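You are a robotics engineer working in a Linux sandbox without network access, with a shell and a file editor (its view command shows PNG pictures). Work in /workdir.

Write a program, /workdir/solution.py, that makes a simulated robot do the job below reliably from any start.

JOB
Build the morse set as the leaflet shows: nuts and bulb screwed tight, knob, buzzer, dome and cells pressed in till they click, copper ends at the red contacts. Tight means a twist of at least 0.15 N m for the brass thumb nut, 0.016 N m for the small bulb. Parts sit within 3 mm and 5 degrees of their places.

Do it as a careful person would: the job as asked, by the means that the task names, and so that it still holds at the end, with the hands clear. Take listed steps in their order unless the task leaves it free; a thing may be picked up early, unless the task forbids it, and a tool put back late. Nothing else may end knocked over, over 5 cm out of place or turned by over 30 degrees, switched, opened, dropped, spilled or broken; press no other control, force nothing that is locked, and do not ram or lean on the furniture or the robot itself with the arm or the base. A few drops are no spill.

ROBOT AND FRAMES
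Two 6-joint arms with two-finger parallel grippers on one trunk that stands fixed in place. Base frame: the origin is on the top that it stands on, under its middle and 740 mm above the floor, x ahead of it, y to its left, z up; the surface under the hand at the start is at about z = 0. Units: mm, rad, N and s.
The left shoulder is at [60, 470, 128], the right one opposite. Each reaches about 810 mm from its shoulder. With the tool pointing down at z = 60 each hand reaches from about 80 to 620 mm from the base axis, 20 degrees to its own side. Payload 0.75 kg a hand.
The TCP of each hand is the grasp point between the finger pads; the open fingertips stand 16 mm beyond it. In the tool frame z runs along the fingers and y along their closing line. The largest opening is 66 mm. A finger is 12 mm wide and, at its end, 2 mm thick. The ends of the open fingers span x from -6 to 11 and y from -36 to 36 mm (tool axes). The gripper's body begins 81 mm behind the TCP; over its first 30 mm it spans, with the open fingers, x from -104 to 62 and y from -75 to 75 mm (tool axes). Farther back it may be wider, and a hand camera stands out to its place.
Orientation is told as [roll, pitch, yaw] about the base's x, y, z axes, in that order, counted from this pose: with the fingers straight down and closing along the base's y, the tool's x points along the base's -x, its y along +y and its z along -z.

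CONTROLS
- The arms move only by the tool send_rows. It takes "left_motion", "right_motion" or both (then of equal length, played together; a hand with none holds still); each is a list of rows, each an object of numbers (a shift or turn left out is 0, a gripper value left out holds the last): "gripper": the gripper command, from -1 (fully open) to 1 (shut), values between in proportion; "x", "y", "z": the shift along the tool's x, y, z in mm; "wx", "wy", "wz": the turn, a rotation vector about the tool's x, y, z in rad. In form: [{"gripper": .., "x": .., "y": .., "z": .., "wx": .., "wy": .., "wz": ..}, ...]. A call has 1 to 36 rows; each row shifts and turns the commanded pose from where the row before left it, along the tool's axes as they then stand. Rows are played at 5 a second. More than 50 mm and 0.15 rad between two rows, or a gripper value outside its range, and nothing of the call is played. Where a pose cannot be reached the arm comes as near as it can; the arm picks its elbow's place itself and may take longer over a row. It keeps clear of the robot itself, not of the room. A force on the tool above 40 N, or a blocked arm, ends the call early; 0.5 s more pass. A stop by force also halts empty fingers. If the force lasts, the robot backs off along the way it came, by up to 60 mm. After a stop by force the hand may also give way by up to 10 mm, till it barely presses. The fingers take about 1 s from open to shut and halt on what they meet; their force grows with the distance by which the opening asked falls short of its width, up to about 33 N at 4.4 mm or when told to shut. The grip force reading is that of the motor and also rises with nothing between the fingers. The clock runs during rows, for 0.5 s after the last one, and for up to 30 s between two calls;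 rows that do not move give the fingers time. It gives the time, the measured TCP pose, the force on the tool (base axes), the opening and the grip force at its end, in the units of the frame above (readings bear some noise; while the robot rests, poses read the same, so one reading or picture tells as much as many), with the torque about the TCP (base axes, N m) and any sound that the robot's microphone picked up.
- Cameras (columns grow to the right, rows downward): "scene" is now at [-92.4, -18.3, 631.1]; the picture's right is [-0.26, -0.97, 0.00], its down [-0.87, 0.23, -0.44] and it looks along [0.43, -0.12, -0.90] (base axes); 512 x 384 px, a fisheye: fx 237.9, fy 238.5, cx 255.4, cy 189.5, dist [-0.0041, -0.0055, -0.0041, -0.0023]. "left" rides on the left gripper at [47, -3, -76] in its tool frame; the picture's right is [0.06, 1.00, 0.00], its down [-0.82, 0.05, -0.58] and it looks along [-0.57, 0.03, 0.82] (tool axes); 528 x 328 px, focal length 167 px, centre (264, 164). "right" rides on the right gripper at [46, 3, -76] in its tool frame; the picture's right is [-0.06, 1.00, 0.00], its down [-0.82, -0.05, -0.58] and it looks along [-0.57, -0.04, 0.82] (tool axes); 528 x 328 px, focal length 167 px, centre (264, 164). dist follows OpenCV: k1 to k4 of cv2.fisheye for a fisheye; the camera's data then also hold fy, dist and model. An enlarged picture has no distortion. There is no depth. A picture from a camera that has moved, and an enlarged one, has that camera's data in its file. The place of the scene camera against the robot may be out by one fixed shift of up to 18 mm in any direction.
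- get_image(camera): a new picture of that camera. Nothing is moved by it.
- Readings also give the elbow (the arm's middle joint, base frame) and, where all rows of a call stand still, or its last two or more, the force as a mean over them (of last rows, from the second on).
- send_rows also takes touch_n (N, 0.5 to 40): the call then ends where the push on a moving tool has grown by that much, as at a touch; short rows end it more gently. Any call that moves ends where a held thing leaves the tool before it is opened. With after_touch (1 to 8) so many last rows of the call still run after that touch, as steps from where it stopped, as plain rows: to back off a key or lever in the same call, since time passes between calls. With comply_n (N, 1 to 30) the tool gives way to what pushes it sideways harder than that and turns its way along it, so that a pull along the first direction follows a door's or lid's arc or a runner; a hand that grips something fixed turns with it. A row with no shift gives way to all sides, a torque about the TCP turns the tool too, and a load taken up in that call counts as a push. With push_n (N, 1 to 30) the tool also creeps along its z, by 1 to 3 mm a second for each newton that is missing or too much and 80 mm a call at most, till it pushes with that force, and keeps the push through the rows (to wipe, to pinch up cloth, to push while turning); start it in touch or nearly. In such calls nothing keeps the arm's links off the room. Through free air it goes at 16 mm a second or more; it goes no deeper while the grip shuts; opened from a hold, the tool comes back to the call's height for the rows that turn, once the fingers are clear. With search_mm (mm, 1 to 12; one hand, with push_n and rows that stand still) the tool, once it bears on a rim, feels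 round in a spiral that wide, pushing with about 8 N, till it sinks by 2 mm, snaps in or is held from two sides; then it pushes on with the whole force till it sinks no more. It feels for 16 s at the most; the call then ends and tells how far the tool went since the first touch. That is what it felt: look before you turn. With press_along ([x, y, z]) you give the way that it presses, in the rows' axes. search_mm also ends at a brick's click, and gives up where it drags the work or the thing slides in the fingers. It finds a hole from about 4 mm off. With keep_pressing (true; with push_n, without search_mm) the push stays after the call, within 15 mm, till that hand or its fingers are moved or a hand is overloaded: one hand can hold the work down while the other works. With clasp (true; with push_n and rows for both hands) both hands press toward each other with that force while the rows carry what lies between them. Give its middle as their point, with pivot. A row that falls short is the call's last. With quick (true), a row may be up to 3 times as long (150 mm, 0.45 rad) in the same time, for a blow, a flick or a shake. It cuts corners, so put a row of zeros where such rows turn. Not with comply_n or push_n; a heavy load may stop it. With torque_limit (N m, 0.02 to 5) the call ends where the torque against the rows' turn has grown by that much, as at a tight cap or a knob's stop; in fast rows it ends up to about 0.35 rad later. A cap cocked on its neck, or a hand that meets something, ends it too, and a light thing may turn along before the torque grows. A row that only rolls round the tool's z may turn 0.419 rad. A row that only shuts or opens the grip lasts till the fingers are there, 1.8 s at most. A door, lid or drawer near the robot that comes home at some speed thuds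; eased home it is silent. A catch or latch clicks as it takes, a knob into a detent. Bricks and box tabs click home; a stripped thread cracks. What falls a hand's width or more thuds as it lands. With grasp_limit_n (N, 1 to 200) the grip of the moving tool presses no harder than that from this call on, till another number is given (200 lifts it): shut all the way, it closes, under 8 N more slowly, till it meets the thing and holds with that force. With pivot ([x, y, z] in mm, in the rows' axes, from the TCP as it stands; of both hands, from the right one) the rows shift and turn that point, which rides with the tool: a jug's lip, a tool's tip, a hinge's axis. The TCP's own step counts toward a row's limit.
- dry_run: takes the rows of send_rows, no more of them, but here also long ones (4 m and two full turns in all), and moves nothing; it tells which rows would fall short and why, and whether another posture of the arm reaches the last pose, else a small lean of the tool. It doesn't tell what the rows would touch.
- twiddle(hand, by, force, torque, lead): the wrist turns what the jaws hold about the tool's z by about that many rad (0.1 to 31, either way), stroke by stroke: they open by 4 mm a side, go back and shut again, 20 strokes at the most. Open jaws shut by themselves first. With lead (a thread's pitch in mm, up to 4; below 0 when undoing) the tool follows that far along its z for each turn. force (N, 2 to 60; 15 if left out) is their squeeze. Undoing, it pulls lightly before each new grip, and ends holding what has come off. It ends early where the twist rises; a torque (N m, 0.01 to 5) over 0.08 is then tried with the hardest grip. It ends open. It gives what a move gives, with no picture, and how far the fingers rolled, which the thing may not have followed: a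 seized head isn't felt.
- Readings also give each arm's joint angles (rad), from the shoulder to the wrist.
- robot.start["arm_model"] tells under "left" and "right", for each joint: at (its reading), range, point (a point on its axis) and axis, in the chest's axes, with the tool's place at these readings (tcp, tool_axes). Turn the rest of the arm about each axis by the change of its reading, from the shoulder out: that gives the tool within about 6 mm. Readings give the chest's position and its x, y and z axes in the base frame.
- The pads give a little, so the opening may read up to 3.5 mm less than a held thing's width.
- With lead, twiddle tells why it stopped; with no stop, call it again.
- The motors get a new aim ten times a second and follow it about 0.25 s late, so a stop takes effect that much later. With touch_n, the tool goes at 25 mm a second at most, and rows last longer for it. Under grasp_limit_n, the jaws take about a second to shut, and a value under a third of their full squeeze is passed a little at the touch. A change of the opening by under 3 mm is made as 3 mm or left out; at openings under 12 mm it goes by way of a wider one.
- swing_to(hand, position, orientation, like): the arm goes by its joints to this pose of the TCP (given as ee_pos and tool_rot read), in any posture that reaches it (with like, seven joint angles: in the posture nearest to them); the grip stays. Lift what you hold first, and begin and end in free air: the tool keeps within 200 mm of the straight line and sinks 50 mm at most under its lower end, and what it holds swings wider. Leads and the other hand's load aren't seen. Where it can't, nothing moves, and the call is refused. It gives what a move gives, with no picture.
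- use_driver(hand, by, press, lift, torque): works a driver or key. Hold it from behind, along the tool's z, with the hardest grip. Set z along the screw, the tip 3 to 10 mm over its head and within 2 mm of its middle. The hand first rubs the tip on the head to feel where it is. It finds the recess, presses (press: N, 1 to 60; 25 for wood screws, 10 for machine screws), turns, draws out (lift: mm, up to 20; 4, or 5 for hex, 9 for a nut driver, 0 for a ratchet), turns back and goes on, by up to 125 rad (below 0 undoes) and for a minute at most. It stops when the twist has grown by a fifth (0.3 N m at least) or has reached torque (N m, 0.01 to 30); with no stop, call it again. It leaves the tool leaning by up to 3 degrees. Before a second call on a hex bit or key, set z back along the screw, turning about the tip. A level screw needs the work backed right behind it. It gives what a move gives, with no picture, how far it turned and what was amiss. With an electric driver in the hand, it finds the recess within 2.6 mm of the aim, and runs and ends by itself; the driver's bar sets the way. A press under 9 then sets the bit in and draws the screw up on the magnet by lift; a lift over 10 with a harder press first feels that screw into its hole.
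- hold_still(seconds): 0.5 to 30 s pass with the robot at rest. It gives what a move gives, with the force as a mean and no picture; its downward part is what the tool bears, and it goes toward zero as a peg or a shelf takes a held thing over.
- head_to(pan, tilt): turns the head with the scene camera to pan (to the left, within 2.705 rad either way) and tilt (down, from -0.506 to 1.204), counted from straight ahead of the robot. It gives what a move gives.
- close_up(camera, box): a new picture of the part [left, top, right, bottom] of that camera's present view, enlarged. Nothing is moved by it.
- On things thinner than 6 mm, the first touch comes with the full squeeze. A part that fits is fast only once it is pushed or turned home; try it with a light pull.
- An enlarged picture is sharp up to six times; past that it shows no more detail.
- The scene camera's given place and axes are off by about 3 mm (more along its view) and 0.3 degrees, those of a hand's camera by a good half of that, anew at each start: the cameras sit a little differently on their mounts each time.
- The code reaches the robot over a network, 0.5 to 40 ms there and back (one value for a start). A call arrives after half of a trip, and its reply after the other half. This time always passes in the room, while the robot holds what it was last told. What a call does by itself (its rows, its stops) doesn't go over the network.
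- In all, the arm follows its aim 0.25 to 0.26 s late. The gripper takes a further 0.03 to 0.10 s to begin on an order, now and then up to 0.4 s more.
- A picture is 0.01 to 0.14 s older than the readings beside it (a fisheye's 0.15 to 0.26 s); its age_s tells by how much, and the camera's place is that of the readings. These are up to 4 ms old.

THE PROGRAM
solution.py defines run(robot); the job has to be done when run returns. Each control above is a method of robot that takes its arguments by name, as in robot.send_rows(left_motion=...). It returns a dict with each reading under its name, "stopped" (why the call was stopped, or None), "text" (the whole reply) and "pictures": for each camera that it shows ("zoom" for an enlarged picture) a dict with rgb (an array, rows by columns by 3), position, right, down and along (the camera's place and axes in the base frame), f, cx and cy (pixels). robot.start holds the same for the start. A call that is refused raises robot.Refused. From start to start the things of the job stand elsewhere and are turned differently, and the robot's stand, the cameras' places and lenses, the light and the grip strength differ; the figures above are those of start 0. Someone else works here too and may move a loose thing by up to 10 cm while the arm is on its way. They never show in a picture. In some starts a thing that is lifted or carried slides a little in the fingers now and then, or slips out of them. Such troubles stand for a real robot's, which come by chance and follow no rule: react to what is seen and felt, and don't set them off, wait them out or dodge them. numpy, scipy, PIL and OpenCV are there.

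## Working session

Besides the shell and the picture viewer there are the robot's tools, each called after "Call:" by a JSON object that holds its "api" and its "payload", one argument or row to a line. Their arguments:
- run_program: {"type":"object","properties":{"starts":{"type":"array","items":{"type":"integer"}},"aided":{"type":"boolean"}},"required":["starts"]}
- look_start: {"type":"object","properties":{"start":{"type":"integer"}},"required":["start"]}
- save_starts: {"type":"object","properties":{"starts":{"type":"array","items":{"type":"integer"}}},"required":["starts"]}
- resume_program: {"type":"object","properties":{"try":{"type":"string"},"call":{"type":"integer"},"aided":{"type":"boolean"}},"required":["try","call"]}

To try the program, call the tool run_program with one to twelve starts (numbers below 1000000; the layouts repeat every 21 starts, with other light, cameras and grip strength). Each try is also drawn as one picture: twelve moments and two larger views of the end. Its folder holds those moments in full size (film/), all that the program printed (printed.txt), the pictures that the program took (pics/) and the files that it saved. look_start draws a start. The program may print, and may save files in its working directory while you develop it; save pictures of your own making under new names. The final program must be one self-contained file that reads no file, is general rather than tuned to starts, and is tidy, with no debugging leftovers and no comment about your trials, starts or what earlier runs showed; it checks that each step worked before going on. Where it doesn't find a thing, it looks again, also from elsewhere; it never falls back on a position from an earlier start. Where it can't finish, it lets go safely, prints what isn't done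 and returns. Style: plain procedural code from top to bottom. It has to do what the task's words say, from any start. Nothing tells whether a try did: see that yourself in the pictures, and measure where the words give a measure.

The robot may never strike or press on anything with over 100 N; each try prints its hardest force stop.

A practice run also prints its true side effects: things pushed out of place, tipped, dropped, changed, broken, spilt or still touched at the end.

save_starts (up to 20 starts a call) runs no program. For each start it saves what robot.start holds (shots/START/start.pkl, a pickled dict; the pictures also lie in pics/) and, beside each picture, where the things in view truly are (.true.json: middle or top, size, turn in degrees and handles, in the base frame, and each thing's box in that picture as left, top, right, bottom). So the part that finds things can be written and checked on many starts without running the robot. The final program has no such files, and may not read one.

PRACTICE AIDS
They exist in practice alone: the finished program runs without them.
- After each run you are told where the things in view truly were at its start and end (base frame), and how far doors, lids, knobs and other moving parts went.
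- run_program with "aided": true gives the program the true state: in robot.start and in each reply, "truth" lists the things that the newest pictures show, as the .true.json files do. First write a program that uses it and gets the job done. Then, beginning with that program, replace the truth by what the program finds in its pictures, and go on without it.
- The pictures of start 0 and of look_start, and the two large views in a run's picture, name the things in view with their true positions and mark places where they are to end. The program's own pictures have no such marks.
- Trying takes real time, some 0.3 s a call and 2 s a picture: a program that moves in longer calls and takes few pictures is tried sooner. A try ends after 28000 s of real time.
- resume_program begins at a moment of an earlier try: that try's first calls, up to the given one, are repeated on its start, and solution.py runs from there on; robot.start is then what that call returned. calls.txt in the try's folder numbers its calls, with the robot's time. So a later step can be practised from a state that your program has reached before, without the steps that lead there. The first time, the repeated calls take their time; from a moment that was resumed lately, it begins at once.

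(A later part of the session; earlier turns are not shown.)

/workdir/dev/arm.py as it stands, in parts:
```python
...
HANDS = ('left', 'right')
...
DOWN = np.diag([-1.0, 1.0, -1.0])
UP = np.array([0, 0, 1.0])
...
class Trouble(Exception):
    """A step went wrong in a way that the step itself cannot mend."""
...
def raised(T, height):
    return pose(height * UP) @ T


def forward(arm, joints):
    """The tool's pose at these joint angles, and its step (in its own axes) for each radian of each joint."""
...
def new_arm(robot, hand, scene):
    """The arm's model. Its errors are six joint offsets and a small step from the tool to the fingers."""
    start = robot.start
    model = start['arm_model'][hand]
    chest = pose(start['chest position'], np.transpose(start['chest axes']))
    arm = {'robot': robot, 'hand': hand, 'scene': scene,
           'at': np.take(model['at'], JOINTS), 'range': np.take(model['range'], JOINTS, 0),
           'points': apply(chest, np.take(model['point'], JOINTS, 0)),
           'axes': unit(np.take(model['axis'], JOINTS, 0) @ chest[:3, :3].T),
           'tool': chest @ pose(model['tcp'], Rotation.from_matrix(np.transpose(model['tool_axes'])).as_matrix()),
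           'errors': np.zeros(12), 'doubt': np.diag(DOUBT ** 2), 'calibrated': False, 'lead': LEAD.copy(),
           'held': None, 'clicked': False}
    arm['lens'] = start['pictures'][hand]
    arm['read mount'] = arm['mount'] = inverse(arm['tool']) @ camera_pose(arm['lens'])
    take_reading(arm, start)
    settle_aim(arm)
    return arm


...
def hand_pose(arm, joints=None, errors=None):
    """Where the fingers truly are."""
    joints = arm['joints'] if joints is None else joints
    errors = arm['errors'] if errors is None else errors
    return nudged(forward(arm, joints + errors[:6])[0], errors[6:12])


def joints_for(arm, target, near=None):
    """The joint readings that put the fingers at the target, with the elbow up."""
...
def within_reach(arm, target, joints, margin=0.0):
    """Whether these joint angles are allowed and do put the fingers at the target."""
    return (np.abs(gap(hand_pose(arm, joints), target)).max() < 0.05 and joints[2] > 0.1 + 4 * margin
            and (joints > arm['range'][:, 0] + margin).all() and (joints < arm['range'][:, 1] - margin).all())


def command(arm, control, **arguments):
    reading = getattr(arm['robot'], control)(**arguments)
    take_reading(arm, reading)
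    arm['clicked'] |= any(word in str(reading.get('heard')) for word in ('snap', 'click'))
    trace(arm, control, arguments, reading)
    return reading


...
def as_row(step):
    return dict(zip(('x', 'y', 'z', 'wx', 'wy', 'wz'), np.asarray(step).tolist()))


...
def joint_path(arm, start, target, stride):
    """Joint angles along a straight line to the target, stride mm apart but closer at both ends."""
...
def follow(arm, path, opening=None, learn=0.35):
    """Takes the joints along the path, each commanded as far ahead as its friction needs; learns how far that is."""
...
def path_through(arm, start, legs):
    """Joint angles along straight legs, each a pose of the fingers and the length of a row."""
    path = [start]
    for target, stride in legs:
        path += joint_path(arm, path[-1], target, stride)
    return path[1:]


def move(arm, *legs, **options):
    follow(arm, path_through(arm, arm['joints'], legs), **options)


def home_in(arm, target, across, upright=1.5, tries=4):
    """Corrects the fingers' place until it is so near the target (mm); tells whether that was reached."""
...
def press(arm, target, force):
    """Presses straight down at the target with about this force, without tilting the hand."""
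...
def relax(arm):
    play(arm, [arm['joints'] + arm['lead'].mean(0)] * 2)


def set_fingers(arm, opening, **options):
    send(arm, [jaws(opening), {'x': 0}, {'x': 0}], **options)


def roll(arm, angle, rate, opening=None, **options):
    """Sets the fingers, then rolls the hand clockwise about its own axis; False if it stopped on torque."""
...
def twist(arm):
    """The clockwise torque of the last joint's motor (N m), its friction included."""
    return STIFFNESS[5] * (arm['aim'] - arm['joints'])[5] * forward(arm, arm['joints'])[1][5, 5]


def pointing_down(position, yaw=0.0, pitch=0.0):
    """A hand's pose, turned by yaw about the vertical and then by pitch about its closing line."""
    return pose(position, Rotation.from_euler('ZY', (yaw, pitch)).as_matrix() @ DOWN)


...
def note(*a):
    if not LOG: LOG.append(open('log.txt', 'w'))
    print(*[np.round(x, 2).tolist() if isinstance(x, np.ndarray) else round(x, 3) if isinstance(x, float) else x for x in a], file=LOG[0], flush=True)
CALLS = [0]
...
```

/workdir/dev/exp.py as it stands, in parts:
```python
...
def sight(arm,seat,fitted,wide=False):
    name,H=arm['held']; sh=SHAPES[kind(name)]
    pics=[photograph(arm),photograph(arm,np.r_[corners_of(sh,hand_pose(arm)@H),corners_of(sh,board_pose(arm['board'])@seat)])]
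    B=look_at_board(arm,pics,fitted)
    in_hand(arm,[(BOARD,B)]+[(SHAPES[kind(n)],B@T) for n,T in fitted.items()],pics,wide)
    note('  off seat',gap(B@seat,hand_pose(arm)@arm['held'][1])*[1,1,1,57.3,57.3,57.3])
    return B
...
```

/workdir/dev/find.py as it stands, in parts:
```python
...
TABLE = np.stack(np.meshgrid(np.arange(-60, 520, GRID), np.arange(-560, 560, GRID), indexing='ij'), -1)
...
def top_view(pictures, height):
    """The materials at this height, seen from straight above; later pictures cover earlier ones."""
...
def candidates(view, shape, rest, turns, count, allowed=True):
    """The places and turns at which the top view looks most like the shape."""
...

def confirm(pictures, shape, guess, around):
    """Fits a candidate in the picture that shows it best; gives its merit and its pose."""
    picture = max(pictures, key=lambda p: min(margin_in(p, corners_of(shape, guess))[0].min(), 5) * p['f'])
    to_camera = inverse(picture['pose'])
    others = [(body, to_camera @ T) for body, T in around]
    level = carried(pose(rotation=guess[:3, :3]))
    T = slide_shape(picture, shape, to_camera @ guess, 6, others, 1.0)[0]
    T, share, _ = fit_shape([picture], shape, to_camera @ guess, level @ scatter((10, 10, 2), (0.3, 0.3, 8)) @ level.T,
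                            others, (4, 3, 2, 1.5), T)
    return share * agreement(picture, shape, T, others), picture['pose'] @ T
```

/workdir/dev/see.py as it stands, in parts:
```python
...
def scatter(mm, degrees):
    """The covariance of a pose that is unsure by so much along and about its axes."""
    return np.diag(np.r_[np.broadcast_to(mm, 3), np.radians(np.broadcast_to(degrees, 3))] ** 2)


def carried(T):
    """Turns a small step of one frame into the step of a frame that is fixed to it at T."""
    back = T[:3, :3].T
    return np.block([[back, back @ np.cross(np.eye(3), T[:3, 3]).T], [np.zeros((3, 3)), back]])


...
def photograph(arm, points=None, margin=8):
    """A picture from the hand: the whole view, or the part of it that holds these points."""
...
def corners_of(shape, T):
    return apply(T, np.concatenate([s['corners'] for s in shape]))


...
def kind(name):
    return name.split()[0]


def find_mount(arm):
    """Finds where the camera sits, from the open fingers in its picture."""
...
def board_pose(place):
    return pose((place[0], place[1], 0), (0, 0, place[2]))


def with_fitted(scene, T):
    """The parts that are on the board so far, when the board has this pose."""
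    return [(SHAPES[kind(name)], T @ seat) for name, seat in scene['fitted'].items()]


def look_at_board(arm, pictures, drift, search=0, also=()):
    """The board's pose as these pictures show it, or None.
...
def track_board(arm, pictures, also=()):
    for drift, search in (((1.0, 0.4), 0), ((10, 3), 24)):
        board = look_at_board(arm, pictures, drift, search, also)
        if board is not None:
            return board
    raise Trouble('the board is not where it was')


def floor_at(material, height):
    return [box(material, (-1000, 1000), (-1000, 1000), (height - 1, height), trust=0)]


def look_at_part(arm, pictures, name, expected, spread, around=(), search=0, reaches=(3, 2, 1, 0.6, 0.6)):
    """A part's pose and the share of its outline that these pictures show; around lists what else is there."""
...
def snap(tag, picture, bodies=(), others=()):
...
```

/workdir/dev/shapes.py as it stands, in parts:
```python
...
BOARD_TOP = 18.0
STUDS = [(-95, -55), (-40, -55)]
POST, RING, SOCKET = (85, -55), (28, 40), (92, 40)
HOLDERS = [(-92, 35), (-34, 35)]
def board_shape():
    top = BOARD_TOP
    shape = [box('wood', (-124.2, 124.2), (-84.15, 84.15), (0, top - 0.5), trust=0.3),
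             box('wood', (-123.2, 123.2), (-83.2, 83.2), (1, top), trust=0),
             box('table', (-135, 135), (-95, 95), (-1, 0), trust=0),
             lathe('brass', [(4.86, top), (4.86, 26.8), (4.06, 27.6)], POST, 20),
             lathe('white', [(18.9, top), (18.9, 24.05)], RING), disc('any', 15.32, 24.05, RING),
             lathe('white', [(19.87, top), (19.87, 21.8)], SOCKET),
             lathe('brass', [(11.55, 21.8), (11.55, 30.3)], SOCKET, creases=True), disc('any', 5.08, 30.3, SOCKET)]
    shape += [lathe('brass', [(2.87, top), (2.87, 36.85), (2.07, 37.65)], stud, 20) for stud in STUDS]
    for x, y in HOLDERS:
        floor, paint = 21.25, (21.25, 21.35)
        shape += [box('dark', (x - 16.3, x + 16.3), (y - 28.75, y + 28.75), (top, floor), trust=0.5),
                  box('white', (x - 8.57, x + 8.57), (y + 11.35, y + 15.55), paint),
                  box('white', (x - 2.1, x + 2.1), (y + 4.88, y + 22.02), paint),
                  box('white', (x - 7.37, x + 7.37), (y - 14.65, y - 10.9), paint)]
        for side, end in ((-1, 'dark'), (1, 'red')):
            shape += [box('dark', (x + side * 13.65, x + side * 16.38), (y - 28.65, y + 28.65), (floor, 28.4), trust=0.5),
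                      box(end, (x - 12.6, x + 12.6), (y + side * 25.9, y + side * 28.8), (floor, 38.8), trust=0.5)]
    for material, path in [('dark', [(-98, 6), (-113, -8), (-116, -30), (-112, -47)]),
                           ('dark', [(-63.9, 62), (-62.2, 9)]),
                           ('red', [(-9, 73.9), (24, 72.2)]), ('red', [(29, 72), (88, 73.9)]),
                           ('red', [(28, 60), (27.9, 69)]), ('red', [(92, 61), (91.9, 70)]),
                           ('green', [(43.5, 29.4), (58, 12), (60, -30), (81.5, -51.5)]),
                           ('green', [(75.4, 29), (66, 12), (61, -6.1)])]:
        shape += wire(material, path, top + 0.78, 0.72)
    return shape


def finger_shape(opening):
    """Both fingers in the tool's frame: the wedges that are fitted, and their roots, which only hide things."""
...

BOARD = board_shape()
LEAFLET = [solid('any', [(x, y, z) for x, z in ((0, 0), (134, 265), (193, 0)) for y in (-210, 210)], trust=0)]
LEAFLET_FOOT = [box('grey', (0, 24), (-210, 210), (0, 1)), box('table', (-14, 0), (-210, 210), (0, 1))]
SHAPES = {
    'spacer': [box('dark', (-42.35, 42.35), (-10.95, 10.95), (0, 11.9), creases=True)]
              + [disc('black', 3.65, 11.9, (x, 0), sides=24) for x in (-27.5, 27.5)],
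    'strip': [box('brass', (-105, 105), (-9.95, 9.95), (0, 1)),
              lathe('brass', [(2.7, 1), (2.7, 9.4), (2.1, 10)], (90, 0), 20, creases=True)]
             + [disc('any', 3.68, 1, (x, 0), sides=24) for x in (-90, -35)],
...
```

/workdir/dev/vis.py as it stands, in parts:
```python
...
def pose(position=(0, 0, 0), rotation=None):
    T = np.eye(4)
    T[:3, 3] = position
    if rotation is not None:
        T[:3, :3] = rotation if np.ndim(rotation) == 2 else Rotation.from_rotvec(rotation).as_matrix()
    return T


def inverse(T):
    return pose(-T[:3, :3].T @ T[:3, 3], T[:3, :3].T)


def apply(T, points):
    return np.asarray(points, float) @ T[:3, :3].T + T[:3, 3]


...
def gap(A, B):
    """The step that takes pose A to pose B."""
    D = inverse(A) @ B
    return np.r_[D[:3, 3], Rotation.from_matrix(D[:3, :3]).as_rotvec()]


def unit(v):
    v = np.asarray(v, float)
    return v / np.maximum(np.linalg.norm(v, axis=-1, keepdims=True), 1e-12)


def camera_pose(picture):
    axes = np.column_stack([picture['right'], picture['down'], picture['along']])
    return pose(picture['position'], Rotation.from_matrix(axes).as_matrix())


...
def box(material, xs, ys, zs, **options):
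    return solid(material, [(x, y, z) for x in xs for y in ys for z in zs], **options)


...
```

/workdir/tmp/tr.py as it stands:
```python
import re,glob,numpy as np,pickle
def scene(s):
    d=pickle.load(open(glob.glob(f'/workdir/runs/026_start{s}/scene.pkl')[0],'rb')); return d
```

```bash
cd /workdir; python - <<'EOF'
s=open('/workdir/dev/arm.py').read()
s=s.replace("""    arm['clicked'] |= any(word in str(reading.get('heard')) for word in ('snap', 'click'))
""","""    heard = reading['text'].partition('heard:')[2].partition('\\n')[0]
    arm['clicked'] |= 'snap' in heard or 'click' in heard
""")
open('/workdir/dev/arm.py','w').write(s)
s=open('/workdir/dev/find.py').read()
s=s.replace("def confirm(pictures, shape, guess, around):","def confirm(pictures, shape, guess, around, height_doubt=2):")
s=s.replace("scatter((10, 10, 2), (0.3, 0.3, 8))","scatter((10, 10, height_doubt), (0.3, 0.3, 8))")
s+='''

def heading(T):
    return np.arctan2(T[1, 0], T[0, 0])


def upright(T):
    return pose(T[:3, 3], (0, 0, heading(T)))


def clearance(bodies, others):
    """About how near the edges and middles of these bodies come to the others; below 0 they overlap."""
    points = np.concatenate([apply(T, np.r_[s['points'][::3], [s['middle']]]) for shape, T in bodies for s in shape])
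    least = 30.0
    for shape, T in others:
        local = apply(inverse(T), points)
        for s in shape:
            near = local[np.linalg.norm(local - s['middle'], axis=1) < s['radius'] + least]
            if len(near):
                least = min(least, (near @ s['planes'][:, :3].T + s['planes'][:, 3]).max(1).min())
    return least


def on_board(scene, T):
    return (np.abs(apply(inverse(board_pose(scene['place'])), T[:3, 3])[:2]) < (124, 84)).all()


def fixtures(scene):
    board = board_pose(scene['place'])
    return [(BARE_BOARD, board), (LEAFLET, scene['leaflet'])] + with_fitted(scene, board)


def scene_pictures(robot):
    """Three enlarged pictures from the head that cover the work's part of the table."""
    robot.head_to(pan=0, tilt=1.2)
    whole, pictures = robot.get_image(camera='scene')['pictures']['scene'], []
    for y in (260, -290, 0):
        ray = apply(inverse(camera_pose(whole)), (170, y, 10))
        middle = whole['f'] * np.arctan2(np.hypot(*ray[:2]), ray[2]) * unit(ray[:2]) + (whole['cx'], whole['cy'])
        window = np.r_[middle - 70, middle + 70].round().astype(int).tolist()
        pictures.append(robot.close_up(camera='scene', box=window)['pictures']['zoom'])
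        pictures[-1]['pose'] = camera_pose(pictures[-1])
    CALLS[0] += 5  # DEV
    return pictures


def find_board(scene, pictures):
    """Finds the board and the leaflet. The board's apparent size tells how high the camera truly is."""
    guesses = candidates(top_view(pictures, BOARD_TOP), BARE_BOARD, np.eye(4), np.radians(np.arange(0, 360, 5)), 3)
    merit, board = max((confirm(pictures, BARE_BOARD, T, [], 12) for _, T in guesses), key=lambda found: found[0])
    note('scene board', merit, board[:3, 3], np.degrees(heading(board)))
    if merit < 0.5:
        return False
    for picture in pictures:
        picture['pose'] = raised(picture['pose'], -board[2, 3])
    scene['place'] = np.r_[board[:2, 3], heading(board)]
    scene['leaflet'] = candidates(top_view(pictures, 0), LEAFLET_FOOT, np.eye(4), np.radians(np.arange(-40, 41, 2)), 1)[0][1]
    return True


def find_parts(scene, pictures):
    """Lists the loose parts that these pictures show."""
    behind = apply(inverse(scene['leaflet']), np.concatenate([TABLE, 0 * TABLE[..., :1]], -1))
    allowed = (behind[..., 0] < 0) | (np.abs(behind[..., 1]) > 260)
    for middle, radius in ROBOT_FEET:
        allowed &= np.linalg.norm(TABLE - middle, axis=-1) > radius
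    wanted = [kind(name) for name in SEATS if name not in scene['fitted']]
    around, found = fixtures(scene), []
    for sort in dict.fromkeys(wanted):
        shape, rest = SHAPES[sort], pose(PARTS[sort]['rest'] * UP)
        heights = corners_of(shape, rest)[:, 2]
        view = top_view(pictures, 0.7 * heights.max() + 0.3 * heights.min())
        turns = np.radians(np.arange(0, 360, PARTS[sort]['turn step']))
        for _, guess in candidates(view, shape, rest, turns, 12 if len(turns) == 1 else 5, allowed):
            if on_board(scene, guess):
                eye = pictures[-1]['pose'][:3, 3]
                guess[:3, 3] += (guess[:3, 3] - eye) * (BOARD_TOP - heights.min()) / (guess[2, 3] - eye[2])
            for flip in (0, np.pi)[:1 + (PARTS[sort]['alike'] == 1)]:
                found.append((*confirm(pictures, shape, guess @ pose(rotation=(0, 0, flip)), around), sort))
    scene['loose'] = []
    for merit, T, sort in sorted(found, key=lambda f: -f[0]):
        if merit > 0.4 and sort in wanted and clearance([(SHAPES[sort], T)], around) > -3:
            note('scene', sort, merit, T[:3, 3], np.degrees(heading(T)))
            scene['loose'].append({'kind': sort, 'pose': upright(T)})
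            around.append((SHAPES[sort], T))
            wanted.remove(sort)
'''
open('/workdir/dev/find.py','w').write(s)
s=open('/workdir/dev/shapes.py').read()
s=s.replace("""             box('table', (-135, 135), (-95, 95), (-1, 0), trust=0),
""","")
s=s.replace("""BOARD = board_shape()
""","""BARE_BOARD = board_shape()
BOARD = BARE_BOARD + [box('table', (-135, 135), (-95, 95), (-1, 0), trust=0)]
GRIPPER_BODY = [box('any', (-104, 62), (-75, 75), (-130, -81), trust=0)]
ROBOT_FEET = [((60, 470), 105), ((60, -470), 105), ((0, 0), 45)]
""")
s+='''

# Where each part belongs on the board, in the leaflet's order.
SEATS = {'spacer': pose((-67.5, -55, BOARD_TOP)), 'strip': pose((-5, -55, 30)),
         'nut 1': pose((*STUDS[0], 31)), 'nut 2': pose((*STUDS[1], 31)), 'knob': pose((*POST, 31)),
         'buzzer': pose((*RING, BOARD_TOP)), 'bulb': pose((*SOCKET, 21.8)), 'dome': pose((*SOCKET, 21.8)),
         'cell 1': pose((*HOLDERS[0], 34.1), (0, 0, np.pi / 2)), 'cell 2': pose((*HOLDERS[1], 34.1), (0, 0, np.pi / 2))}

# rest: its height in the tray; alike: in how many turns it looks the same; turn step: of the search for it (degrees);
# tips, along: where the fingertips take it; aside: from the hand's roll axis; open, width, squeeze: the fingers;
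# entry, stop: how far above its seat it first meets the board, and where it comes to bear; fix: what makes it fast.
COLUMNS = ('rest', 'alike', 'turn step', 'tips', 'along', 'aside', 'open', 'width', 'squeeze', 'entry', 'stop', 'fix')
PARTS = {sort: dict(zip(COLUMNS, values)) for sort, values in {
    'spacer': (4, 2, 10, 3, 0, 3.5, 44, 20.8, 200, 19.7, 0, None),
    'strip': (16, 1, 3, -7, -6, 3.5, 40, 18.9, 200, 7.7, 0, None),
    'nut': (4, 12, 360, 6.5, 0, 1.5, 40, 24.1, 200, 6.7, 5.5, 'screw'),
    'knob': (4, 12, 360, 12.5, 0, 3, 46, 28.5, 200, 9, 2, 'press'),
    'buzzer': (4, 12, 360, 9, 0, 3, 46, 28.5, 200, 6, 1.5, 'press'),
    'bulb': (4, 12, 360, 18, 0, 1.5, 30, 12.2, 13, 8.5, 5.5, 'screw'),
    'dome': (4, 12, 360, 18, 0, 3, 46, 28.2, 200, 30, 2, 'press'),
    'cell': (17, 1, 15, -3, 0, 2.5, 42, 24.5, 200, 17.6, 2, 'press')}.items()}
'''
open('/workdir/dev/shapes.py','w').write(s)
EOF
cat > dev/plan.py <<'EOF'
from find import *

# ---------------------------------------------------------------- choosing grasps and ways

RELAY = (12, -14)  # a free spot on the board, where a part can wait for the other hand or for a better grasp


def turned(T, angle):
    return T @ pose(rotation=(0, 0, angle))


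def obstacles(scene, apart_from=None):
    return fixtures(scene) + [(SHAPES[thing['kind']], thing['pose']) for thing in scene['loose'] if thing is not apart_from]


def safe_height(arm, held=None):
    """The height of the hand at which it and its load pass over everything."""
    bodies = [body for body in obstacles(arm['scene']) if body[0] is not LEAFLET]
    highest = max(42, *(corners_of(*body)[:, 2].max() for body in bodies))
    held = held or arm['held']
    return highest + 16 + max(16, corners_of(SHAPES[kind(held[0])], held[1])[:, 2].max() if held else 0)


def dry_run(arm, path):
    """Whether the robot can follow these joint angles without meeting itself."""
    some = np.linspace(0, len(path) - 1, min(len(path), 30)).round().astype(int)
    poses = [arm['sent']] + [forward(arm, path[k] + arm['lead'].mean(0))[0] for k in some]
    rows = [as_row(gap(a, b)) for a, b in zip(poses, poses[1:])]
    CALLS[0] += 1  # DEV
    try:
        text = arm['robot'].dry_run(**{arm['hand'] + '_motion': rows})['text']
    except arm['robot'].Refused as refusal:
        note('dry run refused', refusal)
        return False
    if 'fall short' in text: note('   dry run', text[:300].replace('\n', ' '))  # DEV
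    return 'fall short' not in text


def route(arm, target, height, then=()):
    """Joint angles up to this height, across and down to the target, and on through the poses of then; or None."""
    here = hand_pose(arm)
    start, end = (raised(T, max(0, height - T[2, 3])) for T in (here, target))
    ways = [[]]
    if np.linalg.norm(here[:2, 3] - target[:2, 3]) < 25 and np.abs(gap(here, target)[3:]).max() < 0.3:
        start, end = raised(here, max(0, target[2, 3] - here[2, 3])), target
    else:
        middle = (start[:3, 3] + end[:3, 3]) / 2
        out = np.r_[max(middle[0], 200), middle[1:]]
        ways += [[pointing_down(out)], [pose(out, start[:3, :3]), pose(out, end[:3, :3])]]
    for way in ways:
        stops = [(start, 12)] + [(T, 35) for T in [*way, end]] + [(target, 10)]
        legs = [leg for leg, last in zip(stops, [(here,)] + stops) if np.abs(gap(last[0], leg[0])).max() > 1e-3]
        try:
            path = path_through(arm, arm['joints'], legs or [(target, 2)])
            more = [joint_path(arm, path[-1], T, 30)[-1] for T in then]
        except Trouble:
            continue
        if dry_run(arm, path[::len(path) // 20 + 1] + path[-1:] + more):
            return path
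    return None


def travel(arm, target, opening=None):
    path = route(arm, target, safe_height(arm))
    if path is None:
        raise Trouble('there is no way there')
    follow(arm, path, opening)


def park(arm):
    spot = pointing_down((290, 480 if arm['hand'] == 'left' else -480, 230))
    if np.linalg.norm(hand_pose(arm)[:3, 3] - spot[:3, 3]) > 30:
        travel(arm, spot)


def awkwardness(arm, T, opening, around, preferred):
    """How poorly this pose suits the hand; infinite where it is out of reach or too close to something."""
    height = max(0, safe_height(arm) + 12 - T[2, 3])
    joints = [joints_for(arm, U) for U in (T, raised(T, height))]
    if not all(within_reach(arm, U, q, 0.05) for U, q in zip((T, raised(T, height)), joints)):
        return np.inf
    room = clearance([(finger_shape(opening) + GRIPPER_BODY, T)], around)
    yaw = np.angle(np.exp(1j * (heading(T @ pose(rotation=DOWN)) - preferred)))
    return np.inf if room < 1 else abs(yaw) + 0.4 * max(0, 7 - room) + 3 * max(0, 0.7 - joints[0][2])


def workable(arm, T):
    """Whether the hand can get to this pose and has some room around it."""
    around = [pose((x, y, 0)) @ T for x, y in ((6, 0), (0, 6), (-6, 0), (0, -6))]
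    return route(arm, raised(T, 30), safe_height(arm) + 12, around) is not None


def plan_transfer(arms, thing, goal, pitches, preferred):
    """The best way to take the thing to the goal: an arm, its grasp, and the thing's poses at both ends; or None."""
    part = PARTS[thing['kind']]
    around = obstacles(arms[0]['scene'], thing)
    turns = 2 * np.pi * np.arange(part['alike']) / part['alike']
    for pitch in pitches:
        options = []
        for arm in arms:
            for flip in (0, np.pi)[:1 + (part['alike'] == 1)]:
                grasp = pointing_down((part['along'], 0, part['tips']), flip, pitch) @ pose((-part['aside'], 0, -16))
                ends = []
                for T, yaw in ((thing['pose'], preferred), (goal, 1.0 * (part['fix'] == 'screw'))):
                    T = pose(T[:3, 3]) if len(turns) > 2 else T
                    costs = [(awkwardness(arm, turned(T, a) @ grasp, part['open'], around, yaw), turned(T, a)) for a in turns]
                    ends.append(sorted((c for c in costs if c[0] < np.inf), key=lambda c: c[0]))
                if all(ends):
                    options.append((ends[0][0][0] + ends[1][0][0], arm, grasp, ends))
        for _, arm, grasp, ends in sorted(options, key=lambda option: option[0]):
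            chosen = [next((T for _, T in end if workable(arm, T @ grasp)), None) for end in ends]
            if all(T is not None for T in chosen):
                return arm, grasp, *chosen
    return None
EOF
cat > dev/job.py <<'EOF'
from plan import *

# ---------------------------------------------------------------- getting ready


def survey(arms):
    """Finds the board and the loose parts anew, with both arms out of the way."""
    robot, scene = arms[0]['robot'], arms[0]['scene']
    for arm in arms:
        park(arm)
    pictures = scene_pictures(robot)
    for p in pictures: snap('scene', p)  # DEV
    if not find_board(scene, pictures):
        raise Trouble('the board is not in sight')
    find_parts(scene, pictures)


def calibrate(arm):
    """Learns the arm's errors from views of the board with the hand turned four ways."""
    side, seen = 1 if arm['hand'] == 'left' else -1, 0
    for x, y, z, yaw in ((-40, 0, 20, 0), (-30, 10, 10, -1.4), (-40, 30, 10, 1.2), (20, 20, 2, -2.4)):
        spot = apply(board_pose(arm['scene']['place']), (x * side, y, safe_height(arm) + z))
        path = route(arm, pointing_down(spot, yaw * side), safe_height(arm))
        if path is not None:
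            follow(arm, path, 66)
            if seen:
                seen += look_at_board(arm, [photograph(arm)], (0.1, 0.05)) is not None
            elif find_mount(arm):
                seen += look_at_board(arm, [photograph(arm)], (10, 2), 24) is not None
    if seen < 2:
        raise Trouble('the hand does not see the board')
    arm['calibrated'] = True


def take_over(arms, arm):
    for other in arms:
        if other is not arm:
            park(other)
    if not arm['calibrated']:
        calibrate(arm)


# ---------------------------------------------------------------- taking a part


def surroundings(scene, thing=None):
    return obstacles(scene, thing) + [(floor_at('grey', 0), np.eye(4))]


def locate(arm, thing, search):
    """Measures where a loose part lies; tells how far that is from where it was thought to be."""
    shape, guess = SHAPES[thing['kind']], thing['pose']
    picture = photograph(arm, corners_of(shape, guess), 8 + 1.2 * search)
    spread = scatter((2 + search, 2 + search, 0.7 + search / 6), (0.3, 0.3, 2 + search / 6))
    T, share = look_at_part(arm, [picture], thing['kind'], guess, spread, surroundings(arm['scene'], thing), search)
    if share < 0.6:
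        raise Trouble('the %s is not where it was' % thing['kind'])
    thing['pose'] = upright(T) if PARTS[thing['kind']]['alike'] <= 2 else pose(T[:3, 3], guess[:3, :3])
    return np.linalg.norm(T[:3, 3] - guess[:3, 3])


def check_grip(arm):
    name = arm['held'][0]
    if abs(arm['width'] - PARTS[kind(name)]['width']) > 3:
        arm['held'] = None
        raise Trouble('the %s is not in the fingers' % kind(name))


def measure_held(arm, pictures, around, loosely):
    """Measures how the part sits in the fingers, where it may have slid or tilted."""
    name, held = arm['held']
    about_tips = carried(pose((-3, 0, -16)) @ held)
    fits = []
    for mm, degrees, reaches in (((0.5, 0.25, 0.3), (0.3, 0.4, 0.3), (1, 0.6, 0.5)),
                                 ((2, 0.3, 2), (0.4, 4, 0.4), (3, 2, 1, 0.6, 0.6)))[:1 + loosely]:
        spread = about_tips @ scatter(mm, degrees) @ about_tips.T
        T, share = look_at_part(arm, pictures, name, hand_pose(arm) @ held, spread, around, 0, reaches)
        fits.append((share - 0.03 * len(fits), T))
    share, T = max(fits, key=lambda fit: fit[0])
    if share < 0.5:
        raise Trouble('the %s does not sit in the fingers as it should' % kind(name))
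    arm['held'] = name, inverse(hand_pose(arm)) @ T
    note('  held', arm['held'][1][:3, 3], np.degrees(Rotation.from_matrix(arm['held'][1][:3, :3] @ DOWN).as_euler('xyz')))


def grasp_part(arm, name, thing, grasp):
    part = PARTS[kind(name)]
    move(arm, (raised(thing['pose'] @ grasp, 22), 10), opening=part['open'])
    locate(arm, thing, 3)
    target = thing['pose'] @ grasp
    if np.linalg.norm((hand_pose(arm) - target)[:2, 3]) > 3:
        move(arm, (raised(target, 22), 2))
    move(arm, (target, 2))
    if not home_in(arm, target, 0.9) and np.linalg.norm((hand_pose(arm) - target)[:3, 3]) > 2.5:
        raise Trouble('the fingers do not get down around the %s' % kind(name))
    relax(arm)
    held = inverse(hand_pose(arm)) @ thing['pose']
    set_fingers(arm, 0, grasp_limit_n=part['squeeze'])
    held[1, 3] = 0
    arm['held'] = name, held
    check_grip(arm)


def fetch(arms, name, attempt):
    """Takes a loose part of this kind. Gives the arm, the part's record, and its goal: the seat, or the relay spot."""
    scene = arms[0]['scene']
    things = [thing for thing in scene['loose'] if thing['kind'] == kind(name)]
    if not things:
        raise Trouble('no %s is in sight' % kind(name))
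    thing = min(things, key=lambda t: np.linalg.norm(t['pose'][:2, 3] - scene['place'][:2]))
    for _ in range(4):
        board = board_pose(scene['place'])
        plan, direct = plan_transfer(arms, thing, board @ SEATS[name], [0], 1.1 * attempt), True
        if plan is None:
            spot = pose((*RELAY, BOARD_TOP - corners_of(SHAPES[kind(name)], np.eye(4))[:, 2].min()), SEATS[name][:3, :3])
            plan, direct = plan_transfer(arms, thing, board @ spot, (0, -0.3, 0.3, -0.55, 0.55), 1.1 * attempt), False
        if plan is None:
            raise Trouble('no hand can take the %s where it lies' % kind(name))
        arm, grasp, thing['pose'], goal = plan
        note('PLAN', name, arm['hand'], 'direct' if direct else 'relay', np.degrees([heading(thing['pose'] @ grasp @ pose(rotation=DOWN)), heading(goal @ grasp @ pose(rotation=DOWN))]))
        take_over(arms, arm)
        travel(arm, raised(thing['pose'] @ grasp, 55), 66)
        if locate(arm, thing, 25) < 12:
            grasp_part(arm, name, thing, grasp)
            return arm, thing, inverse(board) @ goal, direct
    raise Trouble('the %s does not stay put' % kind(name))


def lift(arm, thing):
    scene, here = arm['scene'], hand_pose(arm)
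    scene['loose'] = [other for other in scene['loose'] if other is not thing]
    move(arm, (raised(here, 18), 2.5), (raised(here, max(30, safe_height(arm) - here[2, 3])), 10))
    check_grip(arm)


# ---------------------------------------------------------------- fitting a part


def sight(arm, seat, loosely=False):
    """Measures the board and the held part; gives the seat's pose."""
    check_grip(arm)
    name, held = arm['held']
    shape, scene = SHAPES[kind(name)], arm['scene']
    both = np.r_[corners_of(shape, hand_pose(arm) @ held), corners_of(shape, board_pose(scene['place']) @ seat)]
    pictures = [photograph(arm), photograph(arm, both)]
    board = track_board(arm, pictures)
    measure_held(arm, pictures, [(BOARD, board)] + with_fitted(scene, board), loosely)
    note('  off seat', gap(board @ seat, hand_pose(arm) @ arm['held'][1]) * [1, 1, 1, 57.3, 57.3, 57.3])
    return board @ seat


def holding_at(arm, T, height):
    """The hand's pose that has the held part so far above this pose."""
    return raised(T @ inverse(arm['held'][1]), height)


def put_on(arm, seat, entry, stop):
    """Lowers the held part onto its seat, from where it enters to where it stops; gives the seat's pose."""
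    travel(arm, holding_at(arm, board_pose(arm['scene']['place']) @ seat, entry + 12))
    for _ in range(4):
        goal = sight(arm, seat, True)
        move(arm, (holding_at(arm, goal, entry + 4.5), 2))
        goal = sight(arm, seat)
        home_in(arm, holding_at(arm, goal, entry + 4.5), 0.5, tries=6)
        for depth in dict.fromkeys((max(entry - 6, stop), stop)):
            move(arm, (holding_at(arm, goal, depth), 2), learn=0)
            short = (hand_pose(arm) - holding_at(arm, goal, depth))[2, 3]
            note('  short', short)
            if short > 3:
                break
        else:
            goal = sight(arm, seat, True)
            off = (hand_pose(arm) @ arm['held'][1] - goal)[:3, 3]
            if np.hypot(*off[:2]) < 2 and off[2] < stop + 2.5:
                return goal
        move(arm, (holding_at(arm, goal, entry + 8), 2.5), learn=0)
    raise Trouble('the %s does not go on' % kind(arm['held'][0]))


def let_go(arm, opening):
    relax(arm)
    set_fingers(arm, opening)
    arm['held'] = None
    move(arm, (raised(hand_pose(arm), 24), 4), learn=0)


def press_home(arm, goal):
    name, target = arm['held'][0], holding_at(arm, goal, 0)
    for force in (5, 10, 16, 22, 28):
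        if not arm['clicked']:
            press(arm, target, force)
    if not arm['clicked']:
        raise Trouble('the %s does not click in' % kind(name))


def stroke_range(arm):
    """How far the hand can roll from here, counterclockwise and clockwise."""
    here, limits = hand_pose(arm), []
    yaw = heading(here @ pose(rotation=DOWN))
    for way in (1, -1):
        for angle in way * np.arange(2.0, -1, -0.4) - yaw:
            path = [arm['joints'] + np.eye(6)[5] * angle * part for part in np.linspace(0, 1, 8)]
            if abs(path[-1][5]) < 2.9 and dry_run(arm, path):
                limits.append(yaw + angle)
                break
    if len(limits) < 2 or limits[0] - limits[1] < 0.7:
        raise Trouble('the hand has no room to turn')
    return yaw, *limits


def look_at_fitted(arm, name, seat, height):
    """The seat's pose, and the step from it to the part, which should stand about so high above it."""
    shape, scene = SHAPES[kind(name)], arm['scene']
    above = raised(seat, height)
    pictures = [photograph(arm), photograph(arm, corners_of(shape, board_pose(scene['place']) @ above), 14)]
    board = track_board(arm, pictures, [(shape, above)])
    T, share = look_at_part(arm, pictures, name, board @ above, scatter((1.5, 1.5, 2), 1.5),
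                            [(BOARD, board)] + with_fitted(scene, board))
    if share < 0.55:
        raise Trouble('the %s is not in its place' % kind(name))
    note('  fitted', gap(board @ seat, T) * [1, 1, 1, 57.3, 57.3, 57.3])
    return board @ seat, gap(board @ seat, T)


def screw_home(arm, seat, goal):
    name = arm['held'][0]
    part, thread = PARTS[kind(name)], THREADS[kind(name)]
    yaw, first, last = stroke_range(arm)
    note('strokes', yaw, first, last)
    press(arm, holding_at(arm, goal, part['stop']), 2)
    roll(arm, yaw - last, 0.2)
    relax(arm)
    arm['held'], height, turns = None, part['stop'], yaw - last

    def regrip(yaw, aside):
        roll(arm, heading(hand_pose(arm) @ pose(rotation=DOWN)) - yaw, 0.4, part['width'] + 11)
        target = pointing_down(goal[:3, 3] + thread['tips'] * UP, yaw) @ pose((-aside, 0, -16))
        home_in(arm, target, 1.0, 1.2, 3)
        relax(arm)

    for stroke in range(int(2 * thread['angle'] / (first - last)) + 2):
        regrip(first, part['aside'])
        if stroke % 2 == 0:
            goal, off = look_at_fitted(arm, name, seat, height)
            height = max(0, off[2] - 0.5)
        free = roll(arm, first - last, 0.25, 0, torque_limit=0.13)
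        turns += first - last
        note('  stroke', stroke, 'turned', turns, 'twist', twist(arm), free)
        if not free or twist(arm) > thread['seated']:
            relax(arm)
            regrip(min(first, last + 2), 3.5)
            goal, off = look_at_fitted(arm, name, seat, 0)
            set_fingers(arm, 0)
            for _ in range(12):
                roll(arm, 0.1, 0.1)
                note('    twist', twist(arm), arm['width'], arm['reading'][arm['hand'] + '_moment'])
                if twist(arm) > thread['tight'] and off[2] < 1.5:
                    return
    raise Trouble('the %s does not get tight' % kind(name))


THREADS = {'nut': {'tips': 6, 'angle': 36, 'seated': 0.2, 'tight': 0.3},
           'bulb': {'tips': 17.5, 'angle': 20, 'seated': 0.09, 'tight': 0.09}}


def fit_part(arms, name, attempt):
    scene, part = arms[0]['scene'], PARTS[kind(name)]
    for _ in range(3):
        arm, thing, seat, direct = fetch(arms, name, attempt)
        lift(arm, thing)
        arm['clicked'] = False
        if direct:
            break
        thing['pose'] = put_on(arm, seat, 0, 0)
        let_go(arm, part['open'])
        scene['loose'].append(thing)
    else:
        raise Trouble('no hand can bring the %s to its place' % kind(name))
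    goal = put_on(arm, seat, part['entry'], part['stop'])
    if part['fix'] == 'press':
        press_home(arm, goal)
    if part['fix'] == 'screw':
        screw_home(arm, seat, goal)
    let_go(arm, part['open'])
    _, off = look_at_fitted(arm, name, seat, 0)
    if np.hypot(*off[:2]) > 2.5 or abs(off[2]) > 2 or np.abs(off[3:]).max() > 0.07:
        raise Trouble('the %s does not sit right' % kind(name))
    scene['fitted'][name] = seat @ pose(off[:3] * (1, 1, 0))


def run(robot):
    scene = {'place': np.array([170.0, 0, -np.pi / 2]), 'leaflet': pose((400, 0, 0)), 'loose': [], 'fitted': {}}
    arms = [new_arm(robot, hand, scene) for hand in HANDS]
    survey(arms)
    for name in SEATS:
        dump(arms, name)  # DEV
        fit_part(arms, name, 0)
    for arm in arms:
        park(arm)


# DEV
def dump(arms, tag):
    import pickle
    pickle.dump([{k: v for k, v in a.items() if k not in ('robot', 'reading')} for a in arms], open(tag.replace(' ', '') + '.pkl', 'wb'))
    note('STEP', tag, 'call', CALLS[0], 'time', arms[0]['reading']['time'], arms[1]['reading']['time'])
def load(robot, path):
    import pickle
    arms = pickle.load(open(path, 'rb'))
    for a in arms: a['robot'] = robot; a['reading'] = {'time': 0}
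    return arms
# END
EOF
cat > solution.py <<'EOF'
import sys; sys.path.insert(0,'/workdir/dev')
from job import *
EOF
cat > tmp/f3.py <<'EOF'
import sys,time,os; sys.path[:0]=['/workdir/dev','/workdir/tmp']; os.chdir('/workdir/tmp')
from job import *
from tr import scene as sc
import find
find.note=lambda *a: print(*[np.round(x,1) if isinstance(x,np.ndarray) else round(x,2) if isinstance(x,float) else x for x in a],end=' | ')
for s in map(int,sys.argv[1:]):
    d=sc(s); Z=[d['zooms'][i] for i in (0,2,1)]
    for z in Z: z['pose']=camera_pose(z)
    scene={'fitted':{}}; t0=time.time()
    find_board(scene,Z); find_parts(scene,Z); print(time.time()-t0,[(x['centre'],x['yaw']) for x in d['truth'] if 'board' in x['name']]);print()
EOF
python tmp/f3.py 0 2 3
```

```text
scene board 0.87 [175.1 -47.1   9.5] -87.94 | scene spacer 0.96 [232.5 187.5   3.1] 0.11 | scene bulb 0.88 [ 104.5 -288.5    3.7] 0.1 | scene buzzer 0.87 [ 149.8 -249.     3.6] 0.31 | scene knob 0.84 [ 61.2 186.5   3.8] -0.65 | scene strip 0.81 [164.2 263.1  14.6] -0.02 | scene dome 0.78 [ 149.7 -328.8    2.8] -1.68 | scene cell 0.72 [ 223.2 -322.5   17.1] 179.75 | scene cell 0.7 [ 223.8 -252.7   17.1] -0.4 | scene nut 0.65 [152.2 186.3   4. ] 0.42 | scene nut 0.62 [105.7 186.2   4.1] -0.86 | 7.789979457855225 [([176.0, -44.0, 20.0], -88.0)]

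scene board 0.88 [158.5  -9.7   9.3] -89.16 | scene spacer 0.96 [230.9 190.8   3.4] 0.89 | scene knob 0.88 [ 59.7 187.5   3.7] -0.55 | scene buzzer 0.87 [ 152.7 -227.9    3.8] -0.15 | scene cell 0.86 [ 224.5 -305.1   17.1] 178.34 | scene strip 0.83 [162.  265.2  14.1] 0.82 | scene cell 0.82 [ 227.3 -234.9   17. ] -1.9 | scene bulb 0.79 [ 106.1 -266.     3.8] -0.77 | scene dome 0.76 [ 149.9 -307.9    3.2] 0.35 | scene nut 0.64 [150.9 188.4   4.1] -0.08 | scene nut 0.61 [104.4 187.8   4. ] -0.56 | 7.300326585769653 [([159.0, -10.0, 20.0], -89.0)]

scene board 0.88 [153.3 -13.2   7.8] -84.51 | scene spacer 0.96 [231.  198.6   3.1] 1.13 | scene bulb 0.89 [  99.8 -292.7    3.7] -1.68 | scene buzzer 0.89 [ 148.5 -257.1    3.7] -0.5 | scene knob 0.86 [ 59.7 194.3   3.9] -0.92 | scene cell 0.8 [ 222.1 -267.8   17.4] -5.56 | scene strip 0.8 [162.8 272.7  14.5] 1.12 | scene cell 0.79 [ 215.6 -337.6   17.1] 174.91 | scene dome 0.78 [ 141.2 -336.8    3.1] -1.8 | scene nut 0.61 [104.5 195.    4. ] -0.42 | scene nut 0.58 [150.4 195.9   4. ] 0.51 | 7.547239780426025 [([158.0, -11.0, 20.0], -85.0)]
```

Call:
{"api": "run_program", "payload": {
  "starts": [1]
}}

```text
start 1: the program crashed; ended at 137 s after 97 calls; force stops 0; side effects: none; picture: runs/027_start1/film.png
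truly, at the start (base frame, mm): morse board middle [183.0, -18.0, 20.0], turned -90.0 degrees; spacer block middle [233.0, 190.0, 10.0], turned 0.0 degrees; brass strip middle [165.0, 265.0, 21.0], turned 0.0 degrees; brass thumb nut middle [153.0, 189.0, 11.0], turned 90.0 degrees; brass thumb nut middle [107.0, 189.0, 11.0], turned 90.0 degrees; round cell middle [218.0, -271.0, 17.0], turned -92.0 degrees; round cell middle [215.0, -341.0, 17.0], turned 88.0 degrees; key knob middle [62.0, 189.0, 15.0], turned 90.0 degrees; buzzer middle [143.0, -263.0, 14.0], turned 88.0 degrees; lamp dome middle [140.0, -343.0, 23.0], turned 88.0 degrees; orange t-shirt middle [289.0, 547.0, 31.0], its own corners (two of the hem, then the upper outer ends) [[321.0, 558.0, 9.0], [295.0, 565.0, 1.0], [231.0, 633.0, 1.0], [316.0, 447.0, 2.0]], the middle of its top edge [245.0, 530.0, 2.0], 21% lying open; buzzer parts tray middle [167.0, -304.0, 7.0], turned -92.0 degrees; magnifying glass middle [630.0, 560.0, 9.0], turned -65.0 degrees; tape measure middle [650.0, -530.0, 33.0], turned -70.0 degrees; key parts tray middle [165.0, 225.0, 10.0], turned -90.0 degrees; morse set leaflet middle [415.0, -15.0, 133.0], turned -89.0 degrees
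truly, at the end (base frame, mm): morse board middle [183.0, -18.0, 20.0], turned -90.0 degrees; spacer block middle [127.0, 49.0, 24.0], turned -90.0 degrees; brass strip middle [127.0, -14.0, 34.0], turned -90.0 degrees; brass thumb nut middle [153.0, 189.0, 11.0], turned 90.0 degrees; brass thumb nut middle [107.0, 189.0, 11.0], turned 90.0 degrees; round cell middle [218.0, -271.0, 17.0], turned -92.0 degrees; round cell middle [215.0, -341.0, 17.0], turned 88.0 degrees; key knob middle [62.0, 189.0, 15.0], turned 90.0 degrees; buzzer middle [143.0, -263.0, 14.0], turned 88.0 degrees; small bulb middle [97.0, -301.0, 19.0], turned 88.0 degrees; lamp dome middle [140.0, -343.0, 23.0], turned 88.0 degrees; key parts tray middle [165.0, 225.0, 10.0], turned -90.0 degrees; morse set leaflet middle [415.0, -15.0, 133.0], turned -89.0 degrees; buzzer parts tray middle [167.0, -304.0, 7.0], turned -92.0 degrees; tape measure middle [650.0, -530.0, 33.0], turned -70.0 degrees; offcut bin middle [620.0, -680.0, 63.0], turned -90.0 degrees
Traceback (most recent call last):
  File "/workdir/dev/job.py", line 297, in run
    fit_part(arms, name, 0)
    ~~~~~~~~^^^^^^^^^^^^^^^
  File "/workdir/dev/job.py", line 287, in fit_part
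    raise Trouble('the %s does not sit right' % kind(name))
arm.Trouble: the strip does not sit right
```

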